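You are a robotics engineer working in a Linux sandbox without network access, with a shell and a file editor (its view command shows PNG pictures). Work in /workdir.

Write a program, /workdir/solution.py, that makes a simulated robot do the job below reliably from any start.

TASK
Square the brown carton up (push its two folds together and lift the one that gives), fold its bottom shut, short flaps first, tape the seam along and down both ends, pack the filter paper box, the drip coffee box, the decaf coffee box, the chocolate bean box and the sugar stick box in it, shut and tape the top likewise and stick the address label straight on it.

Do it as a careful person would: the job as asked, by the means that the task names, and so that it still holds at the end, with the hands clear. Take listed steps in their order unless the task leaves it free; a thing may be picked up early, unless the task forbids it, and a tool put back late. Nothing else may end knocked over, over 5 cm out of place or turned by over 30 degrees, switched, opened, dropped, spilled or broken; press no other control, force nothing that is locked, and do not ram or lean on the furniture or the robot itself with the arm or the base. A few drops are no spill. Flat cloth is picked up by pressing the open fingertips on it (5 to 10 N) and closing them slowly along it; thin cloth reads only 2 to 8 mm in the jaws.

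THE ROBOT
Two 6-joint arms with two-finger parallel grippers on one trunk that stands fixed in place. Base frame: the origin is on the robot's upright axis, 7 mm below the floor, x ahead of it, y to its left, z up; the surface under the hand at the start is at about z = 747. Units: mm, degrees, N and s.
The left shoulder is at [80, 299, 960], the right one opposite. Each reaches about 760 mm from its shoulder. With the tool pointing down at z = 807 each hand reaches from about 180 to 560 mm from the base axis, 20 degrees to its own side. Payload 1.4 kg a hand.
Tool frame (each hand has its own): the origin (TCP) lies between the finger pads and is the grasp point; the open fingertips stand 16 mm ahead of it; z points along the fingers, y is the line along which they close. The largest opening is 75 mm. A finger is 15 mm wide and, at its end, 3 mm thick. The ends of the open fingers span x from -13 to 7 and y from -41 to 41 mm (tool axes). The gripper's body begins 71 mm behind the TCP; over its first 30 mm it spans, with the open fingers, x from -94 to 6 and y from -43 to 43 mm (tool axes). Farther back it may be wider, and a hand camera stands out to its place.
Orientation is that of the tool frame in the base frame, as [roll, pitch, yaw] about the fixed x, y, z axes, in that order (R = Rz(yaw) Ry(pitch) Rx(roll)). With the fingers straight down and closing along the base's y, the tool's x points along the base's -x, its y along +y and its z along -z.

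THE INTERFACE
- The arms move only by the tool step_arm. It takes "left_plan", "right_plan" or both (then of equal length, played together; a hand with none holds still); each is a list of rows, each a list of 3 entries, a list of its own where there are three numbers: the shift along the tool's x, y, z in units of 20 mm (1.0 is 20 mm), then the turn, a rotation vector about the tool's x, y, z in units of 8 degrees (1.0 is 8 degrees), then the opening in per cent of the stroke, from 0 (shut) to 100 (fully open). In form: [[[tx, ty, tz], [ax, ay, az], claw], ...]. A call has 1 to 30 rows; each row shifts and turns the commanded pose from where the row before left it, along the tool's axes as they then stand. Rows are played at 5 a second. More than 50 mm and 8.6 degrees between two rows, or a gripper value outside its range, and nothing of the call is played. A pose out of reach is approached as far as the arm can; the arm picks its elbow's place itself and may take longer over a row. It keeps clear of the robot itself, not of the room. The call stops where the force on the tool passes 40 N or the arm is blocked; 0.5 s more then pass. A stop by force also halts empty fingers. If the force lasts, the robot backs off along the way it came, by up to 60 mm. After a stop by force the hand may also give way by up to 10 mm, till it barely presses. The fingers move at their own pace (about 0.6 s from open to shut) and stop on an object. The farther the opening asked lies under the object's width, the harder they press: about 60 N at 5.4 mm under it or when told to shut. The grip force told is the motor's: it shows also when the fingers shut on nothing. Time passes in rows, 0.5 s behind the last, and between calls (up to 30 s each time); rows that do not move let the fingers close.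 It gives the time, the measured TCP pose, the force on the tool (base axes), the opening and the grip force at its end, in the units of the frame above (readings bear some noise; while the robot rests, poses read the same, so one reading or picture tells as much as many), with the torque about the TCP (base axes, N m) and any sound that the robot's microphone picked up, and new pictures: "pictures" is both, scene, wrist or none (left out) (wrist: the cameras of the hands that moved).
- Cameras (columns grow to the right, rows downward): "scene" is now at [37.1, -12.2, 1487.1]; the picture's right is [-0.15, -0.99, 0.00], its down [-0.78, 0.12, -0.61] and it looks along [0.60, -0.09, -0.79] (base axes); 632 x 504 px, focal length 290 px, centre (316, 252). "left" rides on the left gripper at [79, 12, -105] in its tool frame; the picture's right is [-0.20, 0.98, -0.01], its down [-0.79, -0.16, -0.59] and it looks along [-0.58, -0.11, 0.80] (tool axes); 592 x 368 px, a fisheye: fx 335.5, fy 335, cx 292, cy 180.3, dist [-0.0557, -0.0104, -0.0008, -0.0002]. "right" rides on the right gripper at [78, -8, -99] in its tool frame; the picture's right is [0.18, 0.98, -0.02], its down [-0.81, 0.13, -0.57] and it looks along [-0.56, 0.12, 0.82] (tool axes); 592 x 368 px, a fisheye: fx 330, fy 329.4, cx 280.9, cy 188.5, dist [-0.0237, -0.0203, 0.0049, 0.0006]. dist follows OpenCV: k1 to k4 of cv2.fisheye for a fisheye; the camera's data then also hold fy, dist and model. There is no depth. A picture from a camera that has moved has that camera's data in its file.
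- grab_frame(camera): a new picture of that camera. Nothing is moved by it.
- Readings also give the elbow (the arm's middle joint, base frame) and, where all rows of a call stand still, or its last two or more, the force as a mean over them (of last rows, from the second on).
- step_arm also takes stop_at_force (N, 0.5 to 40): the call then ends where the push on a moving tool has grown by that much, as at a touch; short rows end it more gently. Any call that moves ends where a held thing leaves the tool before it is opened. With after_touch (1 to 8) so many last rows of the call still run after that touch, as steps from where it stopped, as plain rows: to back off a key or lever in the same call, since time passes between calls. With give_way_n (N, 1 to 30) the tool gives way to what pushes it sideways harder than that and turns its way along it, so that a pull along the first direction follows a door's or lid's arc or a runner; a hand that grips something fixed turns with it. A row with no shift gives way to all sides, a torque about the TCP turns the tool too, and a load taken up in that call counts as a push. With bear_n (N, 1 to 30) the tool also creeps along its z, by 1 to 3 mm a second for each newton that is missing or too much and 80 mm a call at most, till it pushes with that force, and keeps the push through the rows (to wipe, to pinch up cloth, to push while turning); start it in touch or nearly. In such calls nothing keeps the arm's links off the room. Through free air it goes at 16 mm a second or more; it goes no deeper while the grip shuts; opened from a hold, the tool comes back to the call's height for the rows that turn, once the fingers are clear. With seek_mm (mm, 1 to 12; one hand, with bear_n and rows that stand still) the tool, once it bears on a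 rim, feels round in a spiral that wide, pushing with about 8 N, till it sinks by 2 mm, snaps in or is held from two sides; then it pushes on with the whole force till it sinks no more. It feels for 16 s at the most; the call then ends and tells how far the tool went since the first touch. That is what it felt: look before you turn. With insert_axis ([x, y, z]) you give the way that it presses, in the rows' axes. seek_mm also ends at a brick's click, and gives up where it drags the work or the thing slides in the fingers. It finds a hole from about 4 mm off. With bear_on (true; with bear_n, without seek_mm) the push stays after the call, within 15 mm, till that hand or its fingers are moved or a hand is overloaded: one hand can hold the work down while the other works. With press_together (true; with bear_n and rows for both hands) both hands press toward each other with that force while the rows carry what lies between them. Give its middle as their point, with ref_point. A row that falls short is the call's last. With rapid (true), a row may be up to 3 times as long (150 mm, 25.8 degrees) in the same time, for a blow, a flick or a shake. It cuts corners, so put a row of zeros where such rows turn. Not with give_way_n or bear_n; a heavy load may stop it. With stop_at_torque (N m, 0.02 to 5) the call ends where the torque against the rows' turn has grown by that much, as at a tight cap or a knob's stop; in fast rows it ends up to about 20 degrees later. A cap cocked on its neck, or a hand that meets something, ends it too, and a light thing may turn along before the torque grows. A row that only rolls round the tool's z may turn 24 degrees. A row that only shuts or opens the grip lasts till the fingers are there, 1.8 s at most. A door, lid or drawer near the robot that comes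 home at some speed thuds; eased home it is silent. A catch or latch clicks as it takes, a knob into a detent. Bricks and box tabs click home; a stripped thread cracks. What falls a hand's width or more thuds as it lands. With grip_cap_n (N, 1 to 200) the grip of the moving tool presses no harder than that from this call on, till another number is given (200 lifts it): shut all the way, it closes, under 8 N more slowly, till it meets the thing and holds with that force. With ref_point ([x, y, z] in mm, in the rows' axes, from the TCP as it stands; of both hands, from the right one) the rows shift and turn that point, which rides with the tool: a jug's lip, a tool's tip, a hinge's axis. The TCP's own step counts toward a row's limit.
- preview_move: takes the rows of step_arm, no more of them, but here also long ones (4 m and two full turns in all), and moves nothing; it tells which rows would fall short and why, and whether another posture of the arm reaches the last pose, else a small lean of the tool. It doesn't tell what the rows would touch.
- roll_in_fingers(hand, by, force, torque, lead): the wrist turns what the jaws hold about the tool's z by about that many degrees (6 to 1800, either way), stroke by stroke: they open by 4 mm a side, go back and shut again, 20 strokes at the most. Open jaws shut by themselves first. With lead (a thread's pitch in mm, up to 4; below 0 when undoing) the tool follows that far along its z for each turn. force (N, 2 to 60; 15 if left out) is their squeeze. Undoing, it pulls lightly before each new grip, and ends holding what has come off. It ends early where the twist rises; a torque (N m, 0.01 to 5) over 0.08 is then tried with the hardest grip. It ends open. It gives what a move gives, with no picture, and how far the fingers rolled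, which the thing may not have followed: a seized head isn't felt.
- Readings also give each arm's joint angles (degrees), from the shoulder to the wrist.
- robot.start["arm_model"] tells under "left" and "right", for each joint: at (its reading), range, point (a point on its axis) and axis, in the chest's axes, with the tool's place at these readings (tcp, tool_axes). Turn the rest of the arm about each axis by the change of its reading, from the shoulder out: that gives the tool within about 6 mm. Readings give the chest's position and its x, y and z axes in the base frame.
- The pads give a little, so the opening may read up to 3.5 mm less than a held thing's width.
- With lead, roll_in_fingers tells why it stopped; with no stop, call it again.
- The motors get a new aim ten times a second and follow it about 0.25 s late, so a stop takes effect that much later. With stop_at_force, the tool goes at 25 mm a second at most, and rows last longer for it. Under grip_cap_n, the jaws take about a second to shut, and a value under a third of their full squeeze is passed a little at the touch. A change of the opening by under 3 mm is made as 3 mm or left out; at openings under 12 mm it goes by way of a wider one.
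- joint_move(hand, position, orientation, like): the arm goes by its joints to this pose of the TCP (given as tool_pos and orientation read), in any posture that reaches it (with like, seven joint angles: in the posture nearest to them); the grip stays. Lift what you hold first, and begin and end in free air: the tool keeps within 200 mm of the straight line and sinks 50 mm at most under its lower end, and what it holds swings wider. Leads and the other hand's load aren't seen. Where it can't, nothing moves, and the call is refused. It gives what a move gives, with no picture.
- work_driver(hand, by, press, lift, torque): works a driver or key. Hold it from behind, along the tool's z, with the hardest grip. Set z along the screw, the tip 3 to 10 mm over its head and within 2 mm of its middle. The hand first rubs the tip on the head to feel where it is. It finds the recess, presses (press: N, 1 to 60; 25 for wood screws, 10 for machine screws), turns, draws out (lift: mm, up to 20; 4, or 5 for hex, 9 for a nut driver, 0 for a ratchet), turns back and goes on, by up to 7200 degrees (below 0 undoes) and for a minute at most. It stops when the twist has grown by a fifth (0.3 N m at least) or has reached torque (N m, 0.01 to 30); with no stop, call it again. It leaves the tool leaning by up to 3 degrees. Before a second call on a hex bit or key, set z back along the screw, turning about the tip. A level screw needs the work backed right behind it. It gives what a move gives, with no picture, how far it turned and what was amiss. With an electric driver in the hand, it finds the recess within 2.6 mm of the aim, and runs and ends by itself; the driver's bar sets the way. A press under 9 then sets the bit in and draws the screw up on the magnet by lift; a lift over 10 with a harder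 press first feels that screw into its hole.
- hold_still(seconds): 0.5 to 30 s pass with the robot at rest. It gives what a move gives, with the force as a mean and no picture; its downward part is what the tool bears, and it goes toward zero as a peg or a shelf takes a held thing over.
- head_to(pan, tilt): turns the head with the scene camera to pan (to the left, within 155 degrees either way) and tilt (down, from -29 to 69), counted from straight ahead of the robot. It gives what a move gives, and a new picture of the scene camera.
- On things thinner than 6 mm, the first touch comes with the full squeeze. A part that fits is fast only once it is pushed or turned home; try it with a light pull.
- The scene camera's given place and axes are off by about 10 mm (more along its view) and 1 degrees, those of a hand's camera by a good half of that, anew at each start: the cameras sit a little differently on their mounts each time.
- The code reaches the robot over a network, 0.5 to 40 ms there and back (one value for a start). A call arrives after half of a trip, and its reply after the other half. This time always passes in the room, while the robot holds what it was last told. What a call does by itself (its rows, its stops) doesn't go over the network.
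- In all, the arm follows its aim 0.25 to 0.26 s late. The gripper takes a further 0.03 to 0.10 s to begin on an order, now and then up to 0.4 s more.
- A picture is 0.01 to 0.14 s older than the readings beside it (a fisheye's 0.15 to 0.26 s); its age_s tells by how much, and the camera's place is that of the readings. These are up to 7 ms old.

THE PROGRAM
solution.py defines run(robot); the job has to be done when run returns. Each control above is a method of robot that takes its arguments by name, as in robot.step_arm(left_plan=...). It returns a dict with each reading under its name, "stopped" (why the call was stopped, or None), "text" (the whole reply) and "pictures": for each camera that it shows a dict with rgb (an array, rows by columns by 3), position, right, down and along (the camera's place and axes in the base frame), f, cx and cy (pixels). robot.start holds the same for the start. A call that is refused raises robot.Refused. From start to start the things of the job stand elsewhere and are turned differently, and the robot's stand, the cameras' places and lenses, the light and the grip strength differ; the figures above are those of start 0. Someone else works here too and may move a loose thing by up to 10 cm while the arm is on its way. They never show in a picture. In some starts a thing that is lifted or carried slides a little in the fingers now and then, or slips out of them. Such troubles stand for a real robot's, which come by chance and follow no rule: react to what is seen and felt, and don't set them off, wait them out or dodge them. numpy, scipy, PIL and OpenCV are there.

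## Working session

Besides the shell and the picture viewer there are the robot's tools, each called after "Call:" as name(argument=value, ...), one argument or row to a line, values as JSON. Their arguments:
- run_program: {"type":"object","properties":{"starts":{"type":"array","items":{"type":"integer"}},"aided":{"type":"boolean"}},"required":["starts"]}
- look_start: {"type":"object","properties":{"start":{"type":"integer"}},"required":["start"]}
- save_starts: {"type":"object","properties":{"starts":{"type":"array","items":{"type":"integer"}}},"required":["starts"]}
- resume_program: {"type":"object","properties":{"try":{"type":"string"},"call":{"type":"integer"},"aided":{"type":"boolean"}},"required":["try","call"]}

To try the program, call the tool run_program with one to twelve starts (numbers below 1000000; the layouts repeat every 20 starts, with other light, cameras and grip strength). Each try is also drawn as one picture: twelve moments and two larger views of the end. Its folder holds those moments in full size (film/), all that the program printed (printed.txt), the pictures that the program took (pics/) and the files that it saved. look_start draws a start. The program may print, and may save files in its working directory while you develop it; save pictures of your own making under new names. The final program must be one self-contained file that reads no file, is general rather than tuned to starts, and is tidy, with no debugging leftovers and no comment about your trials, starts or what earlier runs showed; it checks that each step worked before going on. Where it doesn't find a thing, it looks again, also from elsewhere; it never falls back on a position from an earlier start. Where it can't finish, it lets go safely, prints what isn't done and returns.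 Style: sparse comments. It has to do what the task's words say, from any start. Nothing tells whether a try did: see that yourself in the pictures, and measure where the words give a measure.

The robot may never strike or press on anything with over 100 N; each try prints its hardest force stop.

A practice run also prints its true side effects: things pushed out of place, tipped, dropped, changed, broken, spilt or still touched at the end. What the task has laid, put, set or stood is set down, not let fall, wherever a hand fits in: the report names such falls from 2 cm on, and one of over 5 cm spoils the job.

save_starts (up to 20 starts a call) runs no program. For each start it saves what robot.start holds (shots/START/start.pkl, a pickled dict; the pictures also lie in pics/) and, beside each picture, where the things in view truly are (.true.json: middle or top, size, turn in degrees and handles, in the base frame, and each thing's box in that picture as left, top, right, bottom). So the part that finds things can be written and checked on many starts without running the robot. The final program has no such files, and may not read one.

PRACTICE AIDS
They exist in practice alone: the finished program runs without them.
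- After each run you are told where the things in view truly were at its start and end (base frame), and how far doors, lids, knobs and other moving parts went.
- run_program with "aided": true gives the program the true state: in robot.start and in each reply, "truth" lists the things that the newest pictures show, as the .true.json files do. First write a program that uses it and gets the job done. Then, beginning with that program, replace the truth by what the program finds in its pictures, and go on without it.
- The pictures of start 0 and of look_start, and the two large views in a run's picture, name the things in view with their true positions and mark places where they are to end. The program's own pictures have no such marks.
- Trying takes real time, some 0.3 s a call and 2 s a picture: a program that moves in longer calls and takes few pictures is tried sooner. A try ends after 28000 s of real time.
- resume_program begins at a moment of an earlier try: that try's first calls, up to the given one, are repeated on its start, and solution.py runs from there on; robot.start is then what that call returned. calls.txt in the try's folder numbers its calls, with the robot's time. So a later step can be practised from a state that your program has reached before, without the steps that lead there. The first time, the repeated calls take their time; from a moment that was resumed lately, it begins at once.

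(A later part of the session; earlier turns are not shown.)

```bash
cd /workdir && cat src/rig.py src/plan.py
```

```text
class Trouble(Exception):
    pass


def reading(reply, hand):
    R = Rotation.from_euler("xyz", reply[hand + "_orientation"], degrees=True).as_matrix()
    return pose(reply[hand + "_tool_pos"], R)


def gap(A, B):
    return np.linalg.norm(B[:3, 3] - A[:3, 3]), np.linalg.norm(logr(A[:3, :3].T @ B[:3, :3]))


def nudge(a):
    return pose(a[:3], rotv(a[3:6]))


DOWN = axes((0, 0, -1), x=(-1, 0, 0))
STIFFNESS = np.radians([80.0, 80.0, 80.0, 10.0, 10.0, 10.0])
FRICTION = vec(0.33, 0.85, 0.6, 0.55, 0.55, 0.6)
SAG = vec(0, 0.1, 0.02, 0.35, 0.4, 0.3)
BACKLASH = vec(0.17, 0.04, 0, 0.04, 0.07, 0.05)
STROKE = 75.0


def droop(hand, q):
    weight = vec(0, 0, -10)
    lever = chain(hand, q)[-1][:3, :3] @ vec(-0.035, 0, -0.1)
    return SAG * (jacobian(hand, q).T @ np.r_[weight, np.cross(lever, weight)])


class Arm:
    """One arm: its calibration, and what it was last told."""

    def __init__(self, hand, reply):
        self.hand = hand
        self.zero = np.zeros(6)
        self.mount = inv(reading(reply, hand)) @ View(reply["pictures"][hand]).T
        self.sent = reading(reply, hand)
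        self.q = solve_arm(hand, self.sent)[0]
        self.heading = np.zeros(6)
        self.trim = np.zeros(6)
        self.push = np.zeros(6)
        self.load = (0.0, np.zeros(3))
        self.width = min(STROKE, reply[hand + "_opening"])

    def true_pose(self, q):
        return chain(self.hand, q + self.zero + droop(self.hand, q) - BACKLASH * self.heading)[-1]

    @property
    def aim(self):
        return chain(self.hand, self.q + self.zero + droop(self.hand, self.q))[-1]

    def motor_angles(self, T):
        q, margin = solve_arm(self.hand, T)
        if margin < -0.5:
            raise Trouble("the %s hand cannot reach %s" % (self.hand, T[:3, 3].round()))
        return q - self.zero - droop(self.hand, q)

    def rows(self, T, width, push):
        """Rows toward true pose T, led so as to beat the joints' friction and to push as asked."""
        q = self.motor_angles(T)
        self.heading = np.clip(self.heading + 5 * (q - self.q), -1, 1)
        self.trim *= np.exp(-np.abs(q - self.q) / 3)
        self.q, self.width, self.push = q, width, push
        lift = self.load[0] * UP
        wrench = push + np.r_[lift, np.cross(T[:3, :3] @ self.load[1] / 1000, lift)]
        lead = (FRICTION + BACKLASH) * self.heading + self.trim + jacobian(self.hand, q).T @ wrench / STIFFNESS
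        q = np.clip(q + lead, LIMITS[:, 0] + 0.3, LIMITS[:, 1] - 0.3)
        q[2] = max(q[2], FORE_BEND + 8)
        return chain(self.hand, q)[-1]


class Rig:
    def __init__(self, robot):
        self.robot = robot
        self.last = robot.start
        self.arms = {h: Arm(h, robot.start) for h in HANDS}
        self.head = np.eye(4)

    def call(self, name, **kw):
        reply = getattr(self.robot, name)(**kw)
        if "left_tool_pos" in reply:
            self.last = reply
        return reply

    def joints(self, hand):
        return solve_arm(hand, reading(self.last, hand))[0]

    def at(self, hand):
        return self.arms[hand].true_pose(self.joints(hand))

    def aim(self, hand):
        return self.arms[hand].aim

    def opening(self, hand):
        return self.last[hand + "_opening"]

    def play(self, paths, **kw):
        """paths: for each hand a list of (true pose, opening in mm, wrench), all of one length."""
        goals = {h: [(self.arms[h].rows(*step), step[1]) for step in path] for h, path in paths.items()}
        marks = {h: [(self.arms[h].sent, None)] for h in paths}
        for i in range(len(next(iter(paths.values())))):
            spans = [gap(marks[h][-1][0], goals[h][i][0]) for h in paths]
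            n = max(1, math.ceil(max(max(d / 49, a / 8.4) for d, a in spans)))
            for h in paths:
                A, (B, width) = marks[h][-1][0], goals[h][i]
                marks[h] += [(blend(A, B, (k + 1) / n), width) for k in range(n)]
        total = len(next(iter(marks.values()))) - 1
        size = math.ceil(total / math.ceil(total / 30))
        for first in range(0, total, size):
            plans = {}
            for h in paths:
                part = marks[h][first:first + size + 1]
                steps = [(inv(A) @ B, width) for (A, _), (B, width) in zip(part, part[1:])]
                plans[h + "_plan"] = [[(D[:3, 3] / 20).tolist(), (logr(D[:3, :3]) / 8).tolist(),
                                       float(np.clip(100 * width / STROKE, 0, 100))] for D, width in steps]
                self.arms[h].sent = part[-1][0]
            reply = self.call("step_arm", **plans, **kw)
            if reply["stopped"] or "out of reach" in reply["text"]:
                for h in paths:
                    self.resync(h)
                raise Trouble(reply["stopped"] or "an arm fell short of its goal")

    def resync(self, hand):
        arm = self.arms[hand]
        arm.sent, arm.q = reading(self.last, hand), self.joints(hand)
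        arm.trim, arm.push = np.zeros(6), np.zeros(6)
        try:
            self.call("joint_move", hand=hand, position=list(self.last[hand + "_tool_pos"]),
                      orientation=list(self.last[hand + "_orientation"]), like=list(self.last[hand + "_joint angles"]))
        except self.robot.Refused as e:
            note("resync refused", e)

    def leg(self, hand, A, B, speed, joints):
        d, a = gap(A, B)
        n = max(1, math.ceil(max(5 * d / speed, a / min(7.5, max(2.5, speed / 12)))))
        if not joints:
            return n, lambda s: blend(A, B, s)
        qa, qb = solve_arm(hand, A)[0], solve_arm(hand, B)[0]
        return math.ceil(1.1 * n), lambda s: chain(hand, qa + s * (qb - qa))[-1]

    def move(self, goals, speed=150, joints=False, dwell=0, **kw):
        """goals: for each hand a list of Goal; the hands pass their goals together."""
        goals = {h: [g if isinstance(g, Goal) else Goal(g) for g in (G if isinstance(G, list) else [G])]
                 for h, G in goals.items()}
        now = {h: (self.aim(h), self.arms[h].width, self.arms[h].push) for h in goals}
        paths = {h: [] for h in goals}
        for i in range(max(map(len, goals.values()))):
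            stage = {h: G[min(i, len(G) - 1)] for h, G in goals.items()}
            pace = min([g.speed for g in stage.values() if g.speed] or [speed])
            for h, g in stage.items():
                self.arms[h].motor_angles(g.T)
            legs = {h: self.leg(h, now[h][0], g.T, pace, joints) for h, g in stage.items()}
            n = max([k for k, _ in legs.values()]
                    + [math.ceil(np.linalg.norm((g.push - now[h][2])[:3]) / 4) for h, g in stage.items()])
            for h, g in stage.items():
                _, width, push = now[h]
                width = width if g.width is None else g.width
                paths[h] += [(legs[h][1](s), width, push + s * (g.push - push)) for s in np.arange(1, n + 1) / n]
                now[h] = (g.T, width, g.push)
        for h, path in paths.items():
            path += path[-1:] * dwell
            for T, _, _ in path:
                if solve_arm(h, T)[1] < -0.5:
                    raise Trouble("the %s hand cannot pass %s" % (h, T[:3, 3].round()))
        return self.play(paths, **kw)

    def go(self, hand, T, width=None, push=None, **kw):
        return self.move({hand: Goal(T, width, push)}, **kw)

    def grip(self, hand, width, **kw):
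        arm = self.arms[hand]
        return self.play({hand: [(arm.aim, width, arm.push)] * 4}, **kw)

    def settle(self, *hands, within=1.2, tries=3):
        for _ in range(tries):
            off = [h for h in hands if gap(self.at(h), self.aim(h))[0] > within]
            if not off:
                break
            for h in off:
                arm = self.arms[h]
                error = arm.q + BACKLASH * arm.heading - self.joints(h)
                far = np.abs(error) > 0.1
                flip = far & (np.sign(error) * arm.heading < 0.9)
                arm.trim = np.clip(np.where(flip, 0, arm.trim + 0.8 * error * far), -2, 2)
                arm.heading = np.where(far, np.sign(error), arm.heading)
            self.play({h: [(self.aim(h), self.arms[h].width, self.arms[h].push)] for h in off})

    def look(self, camera):
        view = View(self.call("grab_frame", camera=camera)["pictures"][camera])
        view.camera = camera
        if camera == "scene":
            view.given = view.T
            view.T = view.T @ self.head
        else:
            view.q, view.heading = self.joints(camera), self.arms[camera].heading.copy()
            view.T = self.at(camera) @ self.arms[camera].mount
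        view.hands = {h: (solve_arm(h, self.at(h))[0], self.opening(h)) for h in HANDS}
        return view


class Goal:
    """A true tool pose, an opening, and a force (base axes) to exert at a point (tool axes)."""

    def __init__(self, T, width=None, push=None, speed=None, at=(0, 0, 14)):
        self.T, self.width, self.speed = T, width, speed
        self.push = np.zeros(6) if push is None else np.r_[push, np.cross(T[:3, :3] @ at / 1000, push)]


class Block:
    def __init__(self, T, size):
        self.T, self.size = T, np.asarray(size, float)

    def distance(self, P):
        d = np.abs(apply(inv(self.T), P)) - self.size / 2
        return np.linalg.norm(np.maximum(d, 0), axis=-1) + np.minimum(d.max(-1), 0)

    def corners(self):
        return apply(self.T, (np.indices((2, 2, 2)).reshape(3, 8).T - 0.5) * self.size)

    def balls(self, step=35):
        grid = np.meshgrid(*[np.linspace(-s / 2, s / 2, 2 + int(s / step)) for s in self.size])
        return np.c_[apply(self.T, np.reshape(grid, (3, -1)).T), np.full(grid[0].size, 3.0)]


class Balls:
    def __init__(self, balls):
        self.balls = balls

    def distance(self, P):
        return (cdist(P, self.balls[:, :3]) - self.balls[:, 3]).min(1)


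FINGER = np.array([[5, -14, 2], [-2, -14, 2], [5, -5, 2.5], [-9, -5, 2.5], [4, 5, 3], [-19, 5, 3], [3, 20, 4], [-14, 20, 4],
                   [-32, 20, 4], [0, 38, 7], [-25, 38, 7], [-50, 40, 7], [-6, 58, 13], [-30, 58, 13], [-58, 58, 13],
                   [-85, 61, 12]], float)
PALM = np.array([[x, y, -79, 11] for x in (-4, -44, -84) for y in (-33, 0, 33)]
                + [[-44, 0, -z, 31] for z in (105, 135, 166)]
                + [[-83, 0, -100, 14], [15, 0, -122, 9], [50, 0, -122, 9], [87, 0, -116, 26]], float)
PLATE = Block(pose((-60, 0, 880)), (430, 820, 32))


def moved(T, balls):
    return np.c_[apply(T, balls[:, :3]), balls[:, 3]]


def hand_balls(width):
    x, h, r = FINGER.T
    return np.vstack([np.c_[x, s * (width / 2 + r), -h, r] for s in (1, -1)] + [PALM])


def arm_balls(hand, q, tool_balls):
    shoulder, elbow, wrist, knuckle, T = chain(hand, q)
    out = -(rz(-side(hand) * q[0]) @ ry(q[1] + q[2] + q[3]))[:, 0]
    motor = knuckle + 0.15 * (wrist - knuckle)
    links = [np.r_[motor + d * out, 34] for d in (52, 76)]
    links += [np.r_[wrist + s * (elbow - wrist), 38] for s in (0, 0.2, 0.4, 0.6, 0.8, 1)]
    links += [np.r_[elbow + s * (shoulder - elbow), 40] for s in (0.25, 0.5)]
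    return np.vstack([moved(T, tool_balls), links])


def room(balls, obstacles):
    return min((o.distance(balls[:, :3]) - balls[:, 3]).min() for o in obstacles)


def route(hand, a, b, tool_balls, obstacles, margin=22):
    """Joint-space way from a to b that keeps clear; near its ends it may be as tight as they are."""
    ends = [(chain(hand, q)[-1], room(arm_balls(hand, q, tool_balls), obstacles) - 2) for q in (a, b)]

    def free(p, q):
        n = 2 + int(np.abs((q - p) * (1.3, 1.3, 1, 0.8, 0.7, 0.6)).max() / 2.5)
        for s in sorted(np.linspace(0, 1, n), key=lambda s: abs(s - 0.5)):
            shoulder, elbow, _, _, T = chain(hand, p + s * (q - p))
            need = min([margin] + [c + 0.15 * np.dot(gap(T, E), (1, 2)) for E, c in ends])
            balls = arm_balls(hand, p + s * (q - p), tool_balls)
            own = Balls(np.array([np.r_[shoulder + k * (elbow - shoulder), 48] for k in np.linspace(-0.1, 1, 7)]))
            if room(balls, obstacles) < need or room(balls[:len(tool_balls)], [own]) < 0:
                return False
        return True

    def length(way):
        return sum(np.linalg.norm((q - p) * (1.3, 1.3, 1, 0.8, 0.7, 0.4)) for p, q in zip(way, way[1:]))

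    if free(a, b):
        return [b]
    dice = np.random.default_rng(0)
    low, high = np.maximum(LIMITS[:, 0], (-70, -45, 30, -80, 0, -118)) + 4, LIMITS[:, 1] - 4
    trees = [[[a]], [[b]]]
    for attempt in range(1500):
        grown, other = trees[attempt % 2], trees[1 - attempt % 2]
        stem = grown[dice.integers(len(grown)) if attempt > 20 else 0]
        q = stem[-1] + dice.uniform(0, 0.5) * (other[0][0] - stem[-1]) + dice.normal((0, -6, -4, 0, 0, 0), 12)
        q = np.clip(q, low, high)
        if not free(stem[-1], q):
            continue
        grown.append(stem + [q])
        for twig in sorted(other, key=lambda t: length([q, t[-1]]))[:2]:
            if free(q, twig[-1]):
                way = (grown[-1] + twig[::-1])[::-1 if attempt % 2 else 1]
                short, i = [], 0
                while i < len(way) - 1:
                    i = next(j for j in range(len(way) - 1, i, -1) if j == i + 1 or free(way[i], way[j]))
                    short.append(way[i])
                return short
    raise Trouble("the %s arm finds no free way" % hand)
```

```bash
cd /workdir && cat src/calib.py exp/common.py
```

```text
SURVEY = [(-6, 10, 98, 74, 62, -47), (3, -15, 111, 70, 89, -76), (10, 38, 70, 80, 88, -90), (38, 30, 84, 60, 115, -40),
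          (30, 4, 125, 23, 68, -38), (29, 24, 98, 36, 112, 16), (43, 42, 57, 72, 101, 66), (44, 32, 82, 47, 98, 94),
          (18, 10, 92, 66, 66, 60), (13, -5, 108, 68, 105, 73), (12, -4, 130, 24, 95, 2)]
PARK = (-35, 8, 100, 68, 90, 0)
FINGERTIPS = np.array([[4.6, -39.1, 16], [4.6, 39.3, 16]])


def find_fingertips(views, mount):
    """Pixels of the two open fingertips: what stays dark in all of a hand's pictures."""
    mean = cv2.resize(np.mean([v.rgb.mean(2) for v in views], 0), None, fx=4, fy=4, interpolation=cv2.INTER_CUBIC)
    eye = copy.copy(views[0])
    eye.T = mount
    found = []
    for tip in FINGERTIPS:
        end, root = (eye.project([tip, tip + (0, 0, -22)]) + 0.5) * 4 - 0.5
        way = unit(end - root)
        x0, y0 = np.maximum(end - 200, 0).astype(int)
        patch = mean[y0:y0 + 400, x0:x0 + 400]
        rows, cols = np.indices(patch.shape)
        grid = np.dstack([cols + x0, rows + y0])
        near = np.linalg.norm(grid - root, axis=2) < 70
        dark = np.percentile(patch[near], 15)
        for reach in (140, 24):
            around = (np.linalg.norm(grid - end - way * reach, axis=2) < reach * 0.7)
            level = (dark + np.median(patch[around])) / 2
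            labels = cv2.connectedComponents(cv2.morphologyEx((patch < level).astype(np.uint8), cv2.MORPH_OPEN,
                                                              np.ones((7, 7), np.uint8)))[1]
            inside = labels[near & (labels > 0)]
            if not len(inside):
                return None
            finger = grid[labels == np.bincount(inside).argmax()]
            along = finger @ way
            end = finger[along > along.max() - 8].mean(0) + 3.5 * way
            dark = np.median(patch[np.linalg.norm(grid - end + way * 36, axis=2) < 8])
        found.append((end + 0.5) / 4 - 0.5)
    return np.array(found)


def feature_tracks(views):
    sift = cv2.SIFT_create(1500, contrastThreshold=0.015)
    masks = {"scene": None}
    for h in HANDS:
        stack = np.array([cv2.GaussianBlur(v.rgb, (0, 0), 2) for v in views if v.camera == h], np.float32)
        change = stack.std(0).max(2)
        masks[h] = cv2.erode((change > 0.4 * np.median(change)).astype(np.uint8), np.ones((9, 9), np.uint8))
    found = []
    for v in views:
        points, marks = sift.detectAndCompute(cv2.cvtColor(v.rgb, cv2.COLOR_RGB2GRAY), masks[v.camera])
        rays = v.rays(np.array([p.pt for p in points]) - 0.25) @ v.T[:3, :3]
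        found.append((rays, np.sqrt(marks / marks.sum(1, keepdims=True))))
    parent = {}

    def root(a):
        while parent.setdefault(a, a) != a:
            a = parent[a]
        return a

    for i, (rays_i, marks_i) in enumerate(found):
        for j, (rays_j, marks_j) in enumerate(found[:i]):
            likeness = marks_i @ marks_j.T
            b = likeness.argmax(1)
            best = np.partition(likeness, -2, axis=1)[:, -2:]
            a = np.flatnonzero((likeness.argmax(0)[b] == np.arange(len(b))) & (1 - best[:, 1] < 0.6 * (1 - best[:, 0])))
            if len(a) < 10:
                continue
            p, q = rays_i[a], rays_j[b[a]]
            fits = cv2.findEssentialMat(p[:, :2] / p[:, 2:], q[:, :2] / q[:, 2:], np.eye(3), cv2.RANSAC, 0.995, 0.003, 200)[1]
            if fits is not None and np.count_nonzero(fits) >= 10:
                for k in a[fits[:, 0] > 0]:
                    parent[root((i, k))] = root((j, b[k]))
    groups = {}
    for key in list(parent):
        groups.setdefault(root(key), []).append(key)
    groups = [g for g in groups.values() if len(g) >= 3 and len({v for v, _ in g}) == len(g)]
    if len(groups) < 40:
        raise Trouble("the cameras see too little to be calibrated")
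    seen = [(k, v, found[v][0][i]) for k, g in enumerate(groups) for v, i in g]
    return [np.array(column) for column in zip(*seen)]


def summed(index, values, n):
    out = np.zeros((n,) + values.shape[1:])
    np.add.at(out, index, values)
    return out


def bundle_adjust(tracks, poses, extra, spread):
    """Parameters x of poses(x) that make the tracked rays meet; extra(x) adds residuals."""
    k, v, ray = tracks
    x = np.zeros(len(spread))
    nv, n = len(poses(x)), k.max() + 1
    slack = np.zeros((nv, 6))
    prior = np.r_[spread, np.tile([0.4, 0.4, 0.4, 0.08, 0.08, 0.08], nv)] ** 2
    across = np.cross([0, 1, 0], ray)
    across /= np.linalg.norm(across, axis=1, keepdims=True)
    basis = 320 * np.stack([across, np.cross(ray, across)], 1)

    def cameras(x):
        return np.array([pose(T[:3, 3] + a[:3], rotv(a[3:]) @ T[:3, :3]) for T, a in zip(poses(x), slack)])

    T = cameras(x)
    d, o = np.einsum("nij,nj->ni", T[v, :3, :3], ray), T[v, :3, 3]
    M = np.eye(3) - d[:, :, None] * d[:, None, :]
    X = np.linalg.solve(summed(k, M + 1e-4 * np.eye(3), n),
                        summed(k, np.einsum("nij,nj->ni", M, o) + 1e-4 * (o + 600 * d), n)[..., None])[..., 0]
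    for step, scale in enumerate((40, 30, 30, 20, 15, 10, 8, 6, 4, 3, 2, 2, 1.5, 1, 1, 0.7, 0.7, 0.7, 0.7, 0.7)):
        T, more = cameras(x), extra(x)
        if step % 5 == 0:
            G, E = np.zeros((6 * nv, len(x))), np.zeros((len(more), len(prior)))
            for i, small in enumerate(1e-3 * np.diag(spread)):
                S = cameras(x + small)
                G[:, i] = np.c_[S[:, :3, 3] - T[:, :3, 3], logr(S[:, :3, :3] @ T[:, :3, :3].mT)].ravel() / small[i]
                E[:, i] = (extra(x + small) - more) / small[i]
            G = np.c_[G, np.eye(6 * nv)]
        far = np.linalg.norm(X[k] - T[v, :3, 3], axis=1)
        d = (X[k] - T[v, :3, 3]) / far[:, None]
        B = basis @ T[v, :3, :3].mT
        r = np.einsum("nij,nj->ni", B, d)
        miss = np.linalg.norm(r, axis=1)
        w = (np.einsum("nij,nj,ni->n", T[v, :3, :3], ray, d) > 0) / (1 + (miss / scale) ** 2) / max(0.5, scale / 2) ** 2
        JX = B @ (np.eye(3) - d[:, :, None] * d[:, None, :]) / far[:, None, None]
        JC = np.concatenate([-JX, np.radians(np.cross(B, d[:, None, :]))], 2)
        wX, wC = w[:, None, None] * JX.mT, w[:, None, None] * JC.mT
        A = np.linalg.inv(summed(k, wX @ JX, n) + np.eye(3) / 200 ** 2)
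        gX = summed(k, wX @ r[..., None], n)
        W = np.zeros((n, nv, 6, 3))
        W[k, v] = wC @ JX
        W = W.reshape(n, 6 * nv, 3)
        H = block_diag(*summed(v, wC @ JC, nv)) - np.hstack(W @ A) @ np.hstack(W).T
        g = summed(v, wC @ r[..., None], nv).ravel() - (W @ A @ gX).sum(0).ravel()
        wE = E.T / (1 + (more / (3 * scale)) ** 2)
        change = -np.linalg.solve(G.T @ H @ G + wE @ E + np.diag(1 / prior),
                                  G.T @ g + wE @ more + np.r_[x, slack.ravel()] / prior)
        x += change[:len(x)]
        slack += change[len(x):].reshape(nv, 6)
        X -= (A @ (gX + W.mT @ (G @ change)[:, None]))[..., 0]
    return x, cameras(x), X[np.bincount(k, miss < 1, n) >= 4], np.median(miss)


def fit_calibration(rig, views):
    mounts = {h: rig.arms[h].mount for h in HANDS}
    own = {h: [v for v in views if v.camera == h] for h in HANDS}
    tips = {h: find_fingertips(own[h], mounts[h]) for h in HANDS}
    part = {"left": slice(6, 18), "right": slice(18, 30)}
    bent = [v.camera != "scene" and v.q + droop(v.camera, v.q) - BACKLASH * v.heading for v in views]

    def poses(x):
        return [v.given @ nudge(x) if v.camera == "scene" else
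                chain(v.camera, q + x[part[v.camera]][6:])[-1] @ mounts[v.camera] @ nudge(x[part[v.camera]])
                for v, q in zip(views, bent)]

    def fingertips(x):
        out = [np.zeros(1)]
        for h in HANDS:
            if tips[h] is not None:
                eye = copy.copy(own[h][0])
                eye.T = mounts[h] @ nudge(x[part[h]])
                out.append((eye.project(FINGERTIPS) - tips[h]).ravel())
        return np.concatenate(out)

    spread = np.array([6, 6, 10, 0.7, 0.7, 0.7] + [4, 4, 7, 0.7, 0.7, 0.7, 1, 1, 1, 2, 2, 2] * 2)
    x, cameras, points, miss = bundle_adjust(feature_tracks(views), poses, fingertips, spread)
    if miss > 1.0:
        raise Trouble("the cameras' pictures do not agree")
    for h in HANDS:
        rig.arms[h].mount = mounts[h] @ nudge(x[part[h]])
        rig.arms[h].zero = x[part[h]][6:]
    for v, T in zip(views, cameras):
        v.T = T
    rig.head = inv(views[-1].given) @ views[-1].T
    note("calibration", x, "miss", miss, "tips", fingertips(x), len(points))
    return points


def survey(rig):
    """Pictures from many postures, for calibrating the joints' zeros and the cameras' mounts."""
    for h in HANDS:
        rig.go(h, chain(h, vec(*PARK))[-1], STROKE, joints=True, speed=200)
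    views = []
    for pan, tilt in ((25, 45), (-25, 45), (0, 56)):
        rig.call("head_to", pan=pan, tilt=tilt)
        views.append(rig.look("scene"))
    for h in HANDS:
        for q in SURVEY:
            rig.go(h, chain(h, vec(*q))[-1], joints=True, speed=200, dwell=2)
            views.insert(0, rig.look(h))
        rig.go(h, chain(h, vec(*PARK))[-1], joints=True, speed=200)
    return views

import os, sys, json, pickle, re, atexit
np.set_printoptions(precision=1,suppress=True,linewidth=200)
START=int(re.search(r'start(\d+)',os.getcwd()).group(1)) if 'start' in os.getcwd() else -1
LOG=open('log.txt','w')
def note(*a):
    print(*a,file=LOG,flush=True)
KNOWN={}
def truth(r):
    T={t['name']:t for t in r.get('truth',[])}
    KNOWN.update(T)
    return T
def cstate(r):
    T=truth(r);s=''
    if 'brown carton' in T: c=T['brown carton'];s+='C%s y%g t%g '%(np.array(c['centre']).astype(int),c['yaw'],c['tilt'])
    for n,t in sorted(T.items()):
        if 'now' in t and abs(t['now'])>0.5: s+=''.join(w[0] for w in n.split()[2:])+'=%.0f '%t['now']
    return s
def show(R,tag,hands=HANDS):
    r=R.last
    s='%s t=%.0f '%(tag,r['time_s'])
    for h in ([hands] if isinstance(hands,str) else hands):
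        s+='%s%s e%s F%s o%.0f '%(h[0],R.at(h)[:3,3].round().astype(int),(R.at(h)[:3,3]-R.aim(h)[:3,3]).round().astype(int),np.array(r[h+'_force']).round().astype(int),r[h+'_opening'])
    note(re.sub(r'\[ +','[',re.sub(r' +',' ',s)),cstate(r))
def save_views(views,name):
    pickle.dump([v.__dict__ for v in views],open(name,'wb'))
def calibrated(robot):
    R=Rig(robot);truth(robot.start)
    f='/workdir/cal/%d.pkl'%START
    if os.path.exists(f):
        d=pickle.load(open(f,'rb'));R.head=d['head']
        for h in HANDS: R.arms[h].zero,R.arms[h].mount=d[h]
        for h in HANDS: R.go(h, chain(h, vec(*PARK))[-1], STROKE, joints=True, speed=200)
        truth(R.call('head_to',pan=0,tilt=56))
    else:
        views=survey(R);truth(R.last)
        save_views(views,'/workdir/cal/%d_views.pkl'%START)
        t=time.time();fit_calibration(R,views);note('cpu',time.time()-t)
        pickle.dump({'head':R.head,**{h:(R.arms[h].zero,R.arms[h].mount) for h in HANDS}},open(f,'wb'))
    truth(R.call('grab_frame',camera='scene'))
    return R
def preload():
    for c in ('scene','left','right'):
        for t in json.load(open(f'/workdir/shots/{START%20}/pics/000_{c}.true.json'))['things']: KNOWN.setdefault(t['name'],t)
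def tip(p,Q): return pose(p,Q)@pose((0,0,-16))
def park(R,*hands):
    R.move({h:Goal(chain(h, vec(*PARK))[-1]) for h in hands or HANDS},joints=True,speed=200)
DZ={0:-4}.get(START,-4)
def tpose(n):
    t=KNOWN[n];return pose(np.array(t['centre'])+(0,0,DZ),rz(t['yaw']))
def table_z(): return json.load(open(f'/workdir/shots/{START%20}/pics/000_scene.true.json')) and min(t['foot_top_z'][0] for n,t in KNOWN.items() if 'foot_top_z' in t and 'box' in n)+DZ
def blocks(skip=()):
    B=[PLATE,Block(pose((600,0,table_z()-50)),(1400,3000,100))]
    for n,t in KNOWN.items():
        if (n.endswith('box') or 'gun' in n) and not any(s in n for s in skip): B.append(Block(tpose(n),t['size']))
    B.append(Block(tpose('address label')@pose((0,20,-37)),(120,145,75)))
    return B
def travel(R,h,T,obs,width=None,held=None,speed=200,**kw):
    o=HANDS[1-HANDS.index(h)]
    w=max(R.opening(h),width or 0)
    balls=hand_balls(w) if held is None else np.vstack([hand_balls(w),held])
    other=Balls(arm_balls(o,solve_arm(o,R.at(o))[0],hand_balls(R.opening(o))))
    way=route(h,solve_arm(h,R.aim(h))[0],solve_arm(h,T)[0],balls,obs+[other])
    return R.move({h:[Goal(chain(h,q)[-1],width) for q in way]},joints=True,speed=speed,**kw)
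def home(R,h,obs,**kw): travel(R,h,chain(h,vec(*PARK))[-1],obs,**kw)
def shoot(R,h,cam,target,obs):
    best=None
    for a in range(-180,180,10):
      for tilt in (0,12):
        T=pose(cam,axes(vec(*target)-cam,x=(0.01,1,0))@rz(a)@rx(-tilt))@inv(R.arms[h].mount)
        q,m=solve_arm(h,T)
        if m>0: m=min(m,room(arm_balls(h,q,hand_balls(75)),obs)-15,15)+tilt*0.1
        if best is None or m>best[0]: best=(m,T)
    if best[0]<1.5: note('skip view',cam);return
    travel(R,h,best[1],obs,75,dwell=3);return R.look(h)
ROLLER=vec(140,-47,0)
GUN=np.array([[x,-18,0,18] for x in range(-140,-20,25)]+[[31+35*math.cos(a),12+35*math.sin(a),0,32] for a in np.arange(0,6.28,0.8)]+[[110,-30,0,28],[140,-47,15,14],[140,-47,-15,14]],float)
def gun_at(roller,seam,lean): return pose(roller,rz(seam)@ry(90-lean)@rx(90))@pose(-ROLLER)
def gshow(R,H,tag):
    show(R,tag)
    g=truth(R.last).get('red tape gun');G=R.at('right')@inv(H)
    note('    tq',R.last['right_wrist_torque'],'roller',apply(G,ROLLER).round(),*(['cerr',apply(inv(G),np.array(g['centre'])+(0,0,DZ)).round(),'herr',(apply(inv(G),np.array(g['handles'][0])+(0,0,DZ))-(-94,-18,0)).round(),'tilt',g['tilt']] if g else []))
def gungoal(H,roller,seam,lean,push=None,speed=None): return Goal(gun_at(roller,seam,lean)@H,push=push,at=apply(inv(H),ROLLER),speed=speed)
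def take_gun(R,th=35,gx=-50):
    G=tpose('red tape gun')
    H=pose((gx,-18,0),ry(-th)@DOWN)
    travel(R,'right',pose((0,0,60))@G@H,blocks(),50);R.go('right',G@H,speed=60);R.settle('right')
    R.grip('right',0);R.arms['right'].load=(4.6,apply(inv(H),(18,-3,-5)))
    R.go('right',pose((0,0,100))@G@H,speed=60,dwell=3,pictures='scene');gshow(R,H,'lift')
    return H

_call=Rig.call
NCALL=[0]
def call(self,name,**kw):
    r=_call(self,name,**kw);NCALL[0]+=1;truth(r)
    extra=[l for l in r['text'].split('\n') if not re.match(r'(time_s|left_|right_|chest|head pan|left joints|right joints|stops so|stopped)',l) and 'mean' not in l and 'picture' not in l.lower()]
    if (extra or r['stopped']) and name!='grab_frame': note('  !call',NCALL[0],(r['stopped'] or '')[:90],*[e.replace('approached as far as the arm can','')[:130] for e in extra])
    return r
Rig.call=call
def carton_frame():
    c=KNOWN['brown carton inside']
    return pose((c['top'][0],c['top'][1],table_z()),rz(c['yaw']+90))@pose((44.5,0,0))

def away(robot): robot.head_to(pan=150,tilt=-20)
```

```bash
cd /workdir && cat exp/e6.py exp/e9.py exp/e8.py mk.sh L mont.py crop.py dev.py recal.py an5.py; ls runs cal | head -150
```

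```text
def run(robot):
    R=calibrated(robot);preload()
    V=[]
    R.go('right',pose((330,-120,1000),axes((0.2,1,-0.25),x=(0,0,-1))),joints=True)
    for yaw,w in ((0,75),(0,0),(-90,0),(-90,75)):
        R.go('left',pose((330,170,880),rz(yaw)@DOWN),w,joints=True,dwell=5)
        V.append(R.look('right'))
    save_views(V,'grip.pkl')
    park(R)
    c=KNOWN['brown carton'];z0=c['foot_top_z'][0]-4
    C=pose((c['centre'][0],c['centre'][1],z0),rz(c['yaw']+90))
    RL=rx(-40)@ry(-10)@DOWN
    RR=rx(15)@ry(-15)@DOWN
    L=lambda y,z: C@tip((0,y,z),RL)
    Rr=lambda y,z: C@tip((0,y,z),RR)
    R.move({'left':Goal(L(130,80),0),'right':Goal(Rr(-280,80),0)},joints=True)
    R.move({'left':L(130,0),'right':Rr(-280,0)},speed=60);show(R,'down')
    R.move({'left':Goal(L(130,0),push=(0,0,-3)),'right':Goal(Rr(-280,0),push=(0,0,-3))},dwell=2);show(R,'touch')
    zl,zr=[apply(R.at(h),(0,0,16))[2]-z0 for h in HANDS];note(zl,zr)
    R.move({'left':L(112,zl+1),'right':Rr(-262,zr+1)},speed=30,pictures='both');show(R,'in')
    def both(a,F,lift=0):
        y=-112-150*math.cos(math.radians(a));z=150*math.sin(math.radians(a))
        d=C[:3,:3]@unit((0,112-y,-z))*F
        return Goal(L(112,zl+1),push=-d*(1,1,0)+(0,0,-1)),Goal(Rr(y,zr+z-min(a,60)/5),push=d)
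    for F in (5,10):
        l,r=both(0,F);R.move({'left':l,'right':r},dwell=2);show(R,'push')
    R.call('grab_frame',camera='right');R.call('grab_frame',camera='scene')
    for a in (5,10,20,30,45,60,75,90,105,90,75,60):
        l,r=both(a,10 if a<25 else 5);R.move({'left':l,'right':r},speed=40,pictures='both' if a%30==0 else 'none');show(R,'arc %d'%a)
    R.move({'left':L(130,20),'right':Rr(-240,130)},speed=40,pictures='scene');show(R,'off')
    R.call('hold_still',seconds=10);show(R,'wait')
def run(robot):
    R=calibrated(robot);preload()
    if START==0:
        r=R.call('step_arm',left_plan=[[[-2,0,0],[0,0,0],100]]*6);note(list(r.keys()));note(r['text'][-700:])
        R.resync('left');T=reading(R.last,'left')@pose((30,0,20))
        r=R.call('joint_move',hand='left',position=T[:3,3].tolist(),orientation=R.last['left_orientation']);R.arms['left'].sent=T
        note(gap(T,reading(r,'left')),r['time_s']);park(R,'left');show(R,'resync')
    C=carton_frame();z0=C[2,3]
    RL=rx(-55)@ry(-10)@DOWN
    RR=rx({0:15,3:0,12:15,18:0}[START])@ry(-15)@DOWN
    L=lambda y,z: C@tip((0,y,z),RL)
    Rr=lambda y,z: C@tip((0,y,z),RR)
    travel(R,'left',L(125,50),blocks(),0);travel(R,'right',Rr(-275,70),blocks(),0)
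    R.move({'left':L(125,1),'right':Rr(-275,0)},speed=60)
    R.move({'left':Goal(L(125,1),push=(0,0,-3)),'right':Goal(Rr(-275,0),push=(0,0,-3))},dwell=2);show(R,'touch')
    zl,zr=[apply(R.at(h),(0,0,16))[2]-z0 for h in HANDS];note(zl,zr)
    R.move({'left':L(111,zl),'right':Rr(-262,zr+1)},speed=30,pictures='scene');show(R,'in')
    def both(a,F,dn=2):
        y=-112-150*math.cos(math.radians(a));z=150*math.sin(math.radians(a))
        d=C[:3,:3]@unit((0,112-y,-z))*F
        return Goal(L(111,zl),push=-d*(1,1,0)+(0,0,-dn)),Goal(Rr(y,zr+z-min(a,60)/6),push=d)
    def do(*G,**kw): R.move({'left':[g[0] for g in G],'right':[g[1] for g in G]},**kw)
    do(both(0,6),both(20,6),both(40,3),speed=40);show(R,'lifted')
    span=lambda: np.linalg.norm(apply(R.at('left'),(0,0,16))-apply(R.at('right'),(0,0,16)))
    for F in range(6,34,3):
        G=[both(40,F)]*2+[both(40,3)]*2
        R.play({h:[(g[i].T,0,g[i].push) for g in G] for i,h in enumerate(HANDS)});show(R,'pulse %d span %.0f'%(F,span()))
        if span()<358: break
    R.call('grab_frame',camera='scene')
    for a in (60,75,90,105,115,125):
        do(both(a,2),speed=40,pictures='scene' if a==125 else 'none');show(R,'arc %d'%a)
    for a in (105,90,75,60,45):
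        do(both(a,0),speed=40);show(R,'arc %d'%a)
    R.move({'left':L(140,30),'right':Rr(-240,130)},speed=40,pictures='scene');show(R,'off')
def run(robot):
    R=calibrated(robot);preload()
    H=take_gun(R)
    C=tpose('brown carton')@pose((0,0,-1),rz(90))
    held=moved(inv(H),GUN)
    for seam,p0 in ((205,apply(C,(0,-190,11+12))),(238,apply(C,(-10,25,9+12)))):
        d=rz(seam)[:,0]
        W=gun_at(p0+(0,0,40),seam,-48)
        travel(R,'right',W@H,blocks(['gun']),held=held,speed=100,dwell=3,pictures='scene');gshow(R,H,'work')
        for F,lean in ((5,-47),(8,-52)):
            R.move({'right':gungoal(H,p0,seam,lean)},speed=30,dwell=2)
            R.move({'right':gungoal(H,p0,seam,lean,(0,0,-F))},speed=30,dwell=5,pictures='scene');gshow(R,H,'press %d'%F)
            R.move({'right':[gungoal(H,p0,seam,-25,(0,0,-F)),gungoal(H,p0-40*d,seam,-25,(0,0,-F))]},speed=30,dwell=2,pictures='scene');gshow(R,H,'pull')
            R.move({'right':gungoal(H,p0-40*d+(0,0,30),seam,-25)},speed=30,dwell=2,pictures='scene');gshow(R,H,'up')
#!/bin/bash
cd /workdir; cat $(for f in $(cat src/ORDER); do echo src/$f.py; done) exp/common.py exp/$1.py > solution.py; python3 -m py_compile solution.py; date
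#!/bin/bash
cd /workdir; for D in $(ls -d runs/* | tail -${1:-1}); do echo $D; cut -c1-${2:-260} $D/log.txt; done
import sys,glob
from PIL import Image,ImageDraw
def mont(files,out='/workdir/v/a.png',cols=3,scale=1.0,rot=False):
    ims=[Image.open(f).convert('RGB') for f in files]
    if rot: ims=[i.rotate(180) if 'scene' not in f and 'film' not in f else i for i,f in zip(ims,files)]
    ims=[i.resize((int(i.width*scale),int(i.height*scale)),Image.LANCZOS) for i in ims]
    w=max(i.width for i in ims);h=max(i.height for i in ims)
    cols=min(cols,len(ims))
    W=Image.new('RGB',(w*cols,h*((len(ims)+cols-1)//cols)))
    for k,(i,f) in enumerate(zip(ims,files)):
        ImageDraw.Draw(i).text((3,3),f.split('/')[-1][:-4],fill=(255,255,0))
        W.paste(i,((k%cols)*w,(k//cols)*h))
    W.save(out)
if __name__=='__main__':
    a=sys.argv[1:];kw={}
    while a and '=' in a[0]:
        k,v=a.pop(0).split('=');kw[k]=v if k=='out' else eval(v)
    mont(a,**kw)
import sys,glob
from PIL import Image,ImageDraw
# crop.py x0,y0,x1,y1 scale cols files...
b=eval(sys.argv[1]);s=float(sys.argv[2]);cols=int(sys.argv[3]);F=sys.argv[4:]
ims=[Image.open(f).convert('RGB').crop(b) for f in F];ims=[i.resize((int(i.width*s),int(i.height*s)),Image.LANCZOS).point(lambda v:255*(v/255)**0.8) for i in ims]
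w,h=ims[0].size;cols=min(cols,len(ims));W=Image.new('RGB',(w*cols,h*(-(-len(ims)//cols))))
for k,(i,f) in enumerate(zip(ims,F)):
    ImageDraw.Draw(i).text((2,2),f.split('/')[-1][:-4],fill=(255,255,0));W.paste(i,(k%cols*w,k//cols*h))
W.save('/workdir/v/a.png')
import sys,pickle,json,glob,os
for f in open('/workdir/src/ORDER').read().split():
    exec(open(f'/workdir/src/{f}.py').read())
from PIL import Image
np.set_printoptions(precision=2,suppress=True,linewidth=200)
def load(png):
    d=json.load(open(png[:-4]+'.json'));d['rgb']=np.array(Image.open(png).convert('RGB'));return View(d)
def tile(ims,cols,out='/workdir/v/a.png'):
    h=max(i.shape[0] for i in ims);w=max(i.shape[1] for i in ims)
    cols=min(cols,len(ims))
    W=np.zeros((h*((len(ims)+cols-1)//cols),w*cols,3),np.uint8)
    for k,i in enumerate(ims):
        if i.ndim==2:i=np.dstack([i]*3)
        W[(k//cols)*h:(k//cols)*h+i.shape[0],(k%cols)*w:(k%cols)*w+i.shape[1]]=i
    Image.fromarray(W).save(out)

def note(*a): print(*a)
class FakeRobot:
    def __init__(s,n): s.start=pickle.load(open(f'/workdir/shots/{n}/start.pkl','rb'))
def load_views(f):
    out=[]
    for d in pickle.load(open(f,'rb')):
        v=View.__new__(View);v.__dict__.update(d);out.append(v)
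    return out
def true_things(s):
    return {t['name']:t for c in ('scene','left','right') for t in json.load(open(f'/workdir/shots/{s}/pics/000_{c}.true.json'))['things']}

def ortho(v,F,xr,yr,z,s=3,grid=20):
    X,Y=np.meshgrid(np.arange(xr[0],xr[1],1/s),np.arange(yr[1],yr[0],-1/s))
    P=apply(F,np.dstack([X,Y,np.full_like(X,z)]))
    uv=v.project(P).astype(np.float32)
    im=cv2.remap(v.rgb,uv[...,0],uv[...,1],cv2.INTER_CUBIC)
    im=(255*(im/255.)**0.7).astype(np.uint8)
    if grid:
        for x in range(-(-xr[0]//grid)*grid,xr[1],grid):
            cv2.putText(im,str(x),(int((x-xr[0])*s)-10,10),0,0.35,(255,255,0))
            for y in range(-(-yr[0]//grid)*grid,yr[1],grid):
                cv2.circle(im,(int((x-xr[0])*s),int((yr[1]-y)*s)),1,(0,255,0),-1)
                cv2.putText(im,str(y),(0,int((yr[1]-y)*s)+4),0,0.35,(255,255,0))
    return im
from dev import *
np.set_printoptions(precision=1)
for s in map(int,sys.argv[1:]):
    R=Rig(FakeRobot(s));views=load_views(f'cal/{s}_views.pkl')
    t=time.time();X=fit_calibration(R,views);print(s,'cpu',time.time()-t)
    pickle.dump({'head':R.head,'points':X,**{h:(R.arms[h].zero,R.arms[h].mount) for h in HANDS}},open(f'cal/{s}.pkl','wb'))
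    pickle.dump([v.__dict__ for v in views],open(f'cal/{s}_fitted.pkl','wb'))
    T=true_things(s);z0=T['sugar stick box']['foot_top_z'][0]
    c=T['brown carton inside'];C=pose((c['top'][0],c['top'][1],z0),rz(c['yaw']+90))@pose((44.5,-75,0))
    L=apply(inv(C),X);m=(np.abs(L[:,0])<45)&(np.abs(L[:,1]+75)<100)&(np.abs(L[:,2])<40)
    print('   print height',m.sum(),np.median(L[m,2]).round(1))
from dev import *
ROLLER=vec(140,-47,0)
def gun_at(roller,seam,lean): return pose(roller,rz(seam)@ry(90-lean)@rx(90))@pose(-ROLLER)
def score(x,y,seam,H,top,hand='right'):
    c=vec(x,y,top);d=rz(seam)[:,0];m=99
    for s,z,leans in ((125,-45,(5,)),(-125,-45,(55,)),(125,-10,(5,)),(0,12,(20,30,45)),(-122,0,(55,)),(-130,-45,(20,))):
        b=-99
        for l in leans:
            G=gun_at(c+s*d+(0,0,z),seam,l)
            q,k=solve_arm(hand,G@H)
            if k>0:
                B=np.vstack([arm_balls(hand,q,hand_balls(22)),np.r_[apply(G,(-150,-18,0)),18]])
                sh,el=chain(hand,q)[:2]
                own=Balls(np.array([np.r_[sh+k*(el-sh),45] for k in np.linspace(-0.1,1,7)]))
                k=min(k,room(B,[PLATE])/2,room(np.vstack([B[:48],B[-1:]]),[own])/2)
            b=max(b,k)
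        m=min(m,b)
        if m<-10: break
    return m
if __name__=='__main__':
  for th in (-20,0,20):
    H=pose((-50,-18,0),ry(-th)@rz(180)@DOWN)
    print('th',th)
    for x in (300,340,380,420,460,500):
        print('  x',x,*['y%4d:%3d@%3d'%(y,*max((min(score(x,y,s,H,top) for top in (925,845)),s) for s in range(-170,30,10))) for y in (-100,-50,0,50,100,150)])
cal:
0.pkl
0_fitted.pkl
0_truth.json
0_views.pkl
1.pkl
10.pkl
10_truth.json
10_views.pkl
11.pkl
11_truth.json
11_views.pkl
12.pkl
12_fitted.pkl
12_truth.json
12_views.pkl
13.pkl
13_truth.json
13_views.pkl
14.pkl
14_truth.json
14_views.pkl
15.pkl
15_truth.json
15_views.pkl
16.pkl
16_truth.json
16_views.pkl
17.pkl
17_truth.json
17_views.pkl
18.pkl
18_fitted.pkl
18_truth.json
18_views.pkl
19.pkl
19_truth.json
19_views.pkl
1_truth.json
1_views.pkl
2.pkl
2_truth.json
2_views.pkl
3.pkl
3_fitted.pkl
3_truth.json
3_views.pkl
4.pkl
4_truth.json
4_views.pkl
5.pkl
5_truth.json
5_views.pkl
6.pkl
6_truth.json
6_views.pkl
7.pkl
7_truth.json
7_views.pkl
8.pkl
8_truth.json
8_views.pkl
9.pkl
9_truth.json
9_views.pkl

runs:
002_start0
003_start0
004_start18
005_start0
006_start1
006_start9
007_start0
007_start12
007_start18
007_start3
008_start0
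009_start0
010_start0
011_start0
012_start0
013_start0
013_start12
013_start3
014_start1
014_start2
014_start4
014_start5
014_start6
014_start7
014_start8
014_start9
015_start0
015_start10
015_start11
015_start12
015_start13
015_start14
015_start15
015_start16
015_start17
015_start18
015_start19
015_start3
```

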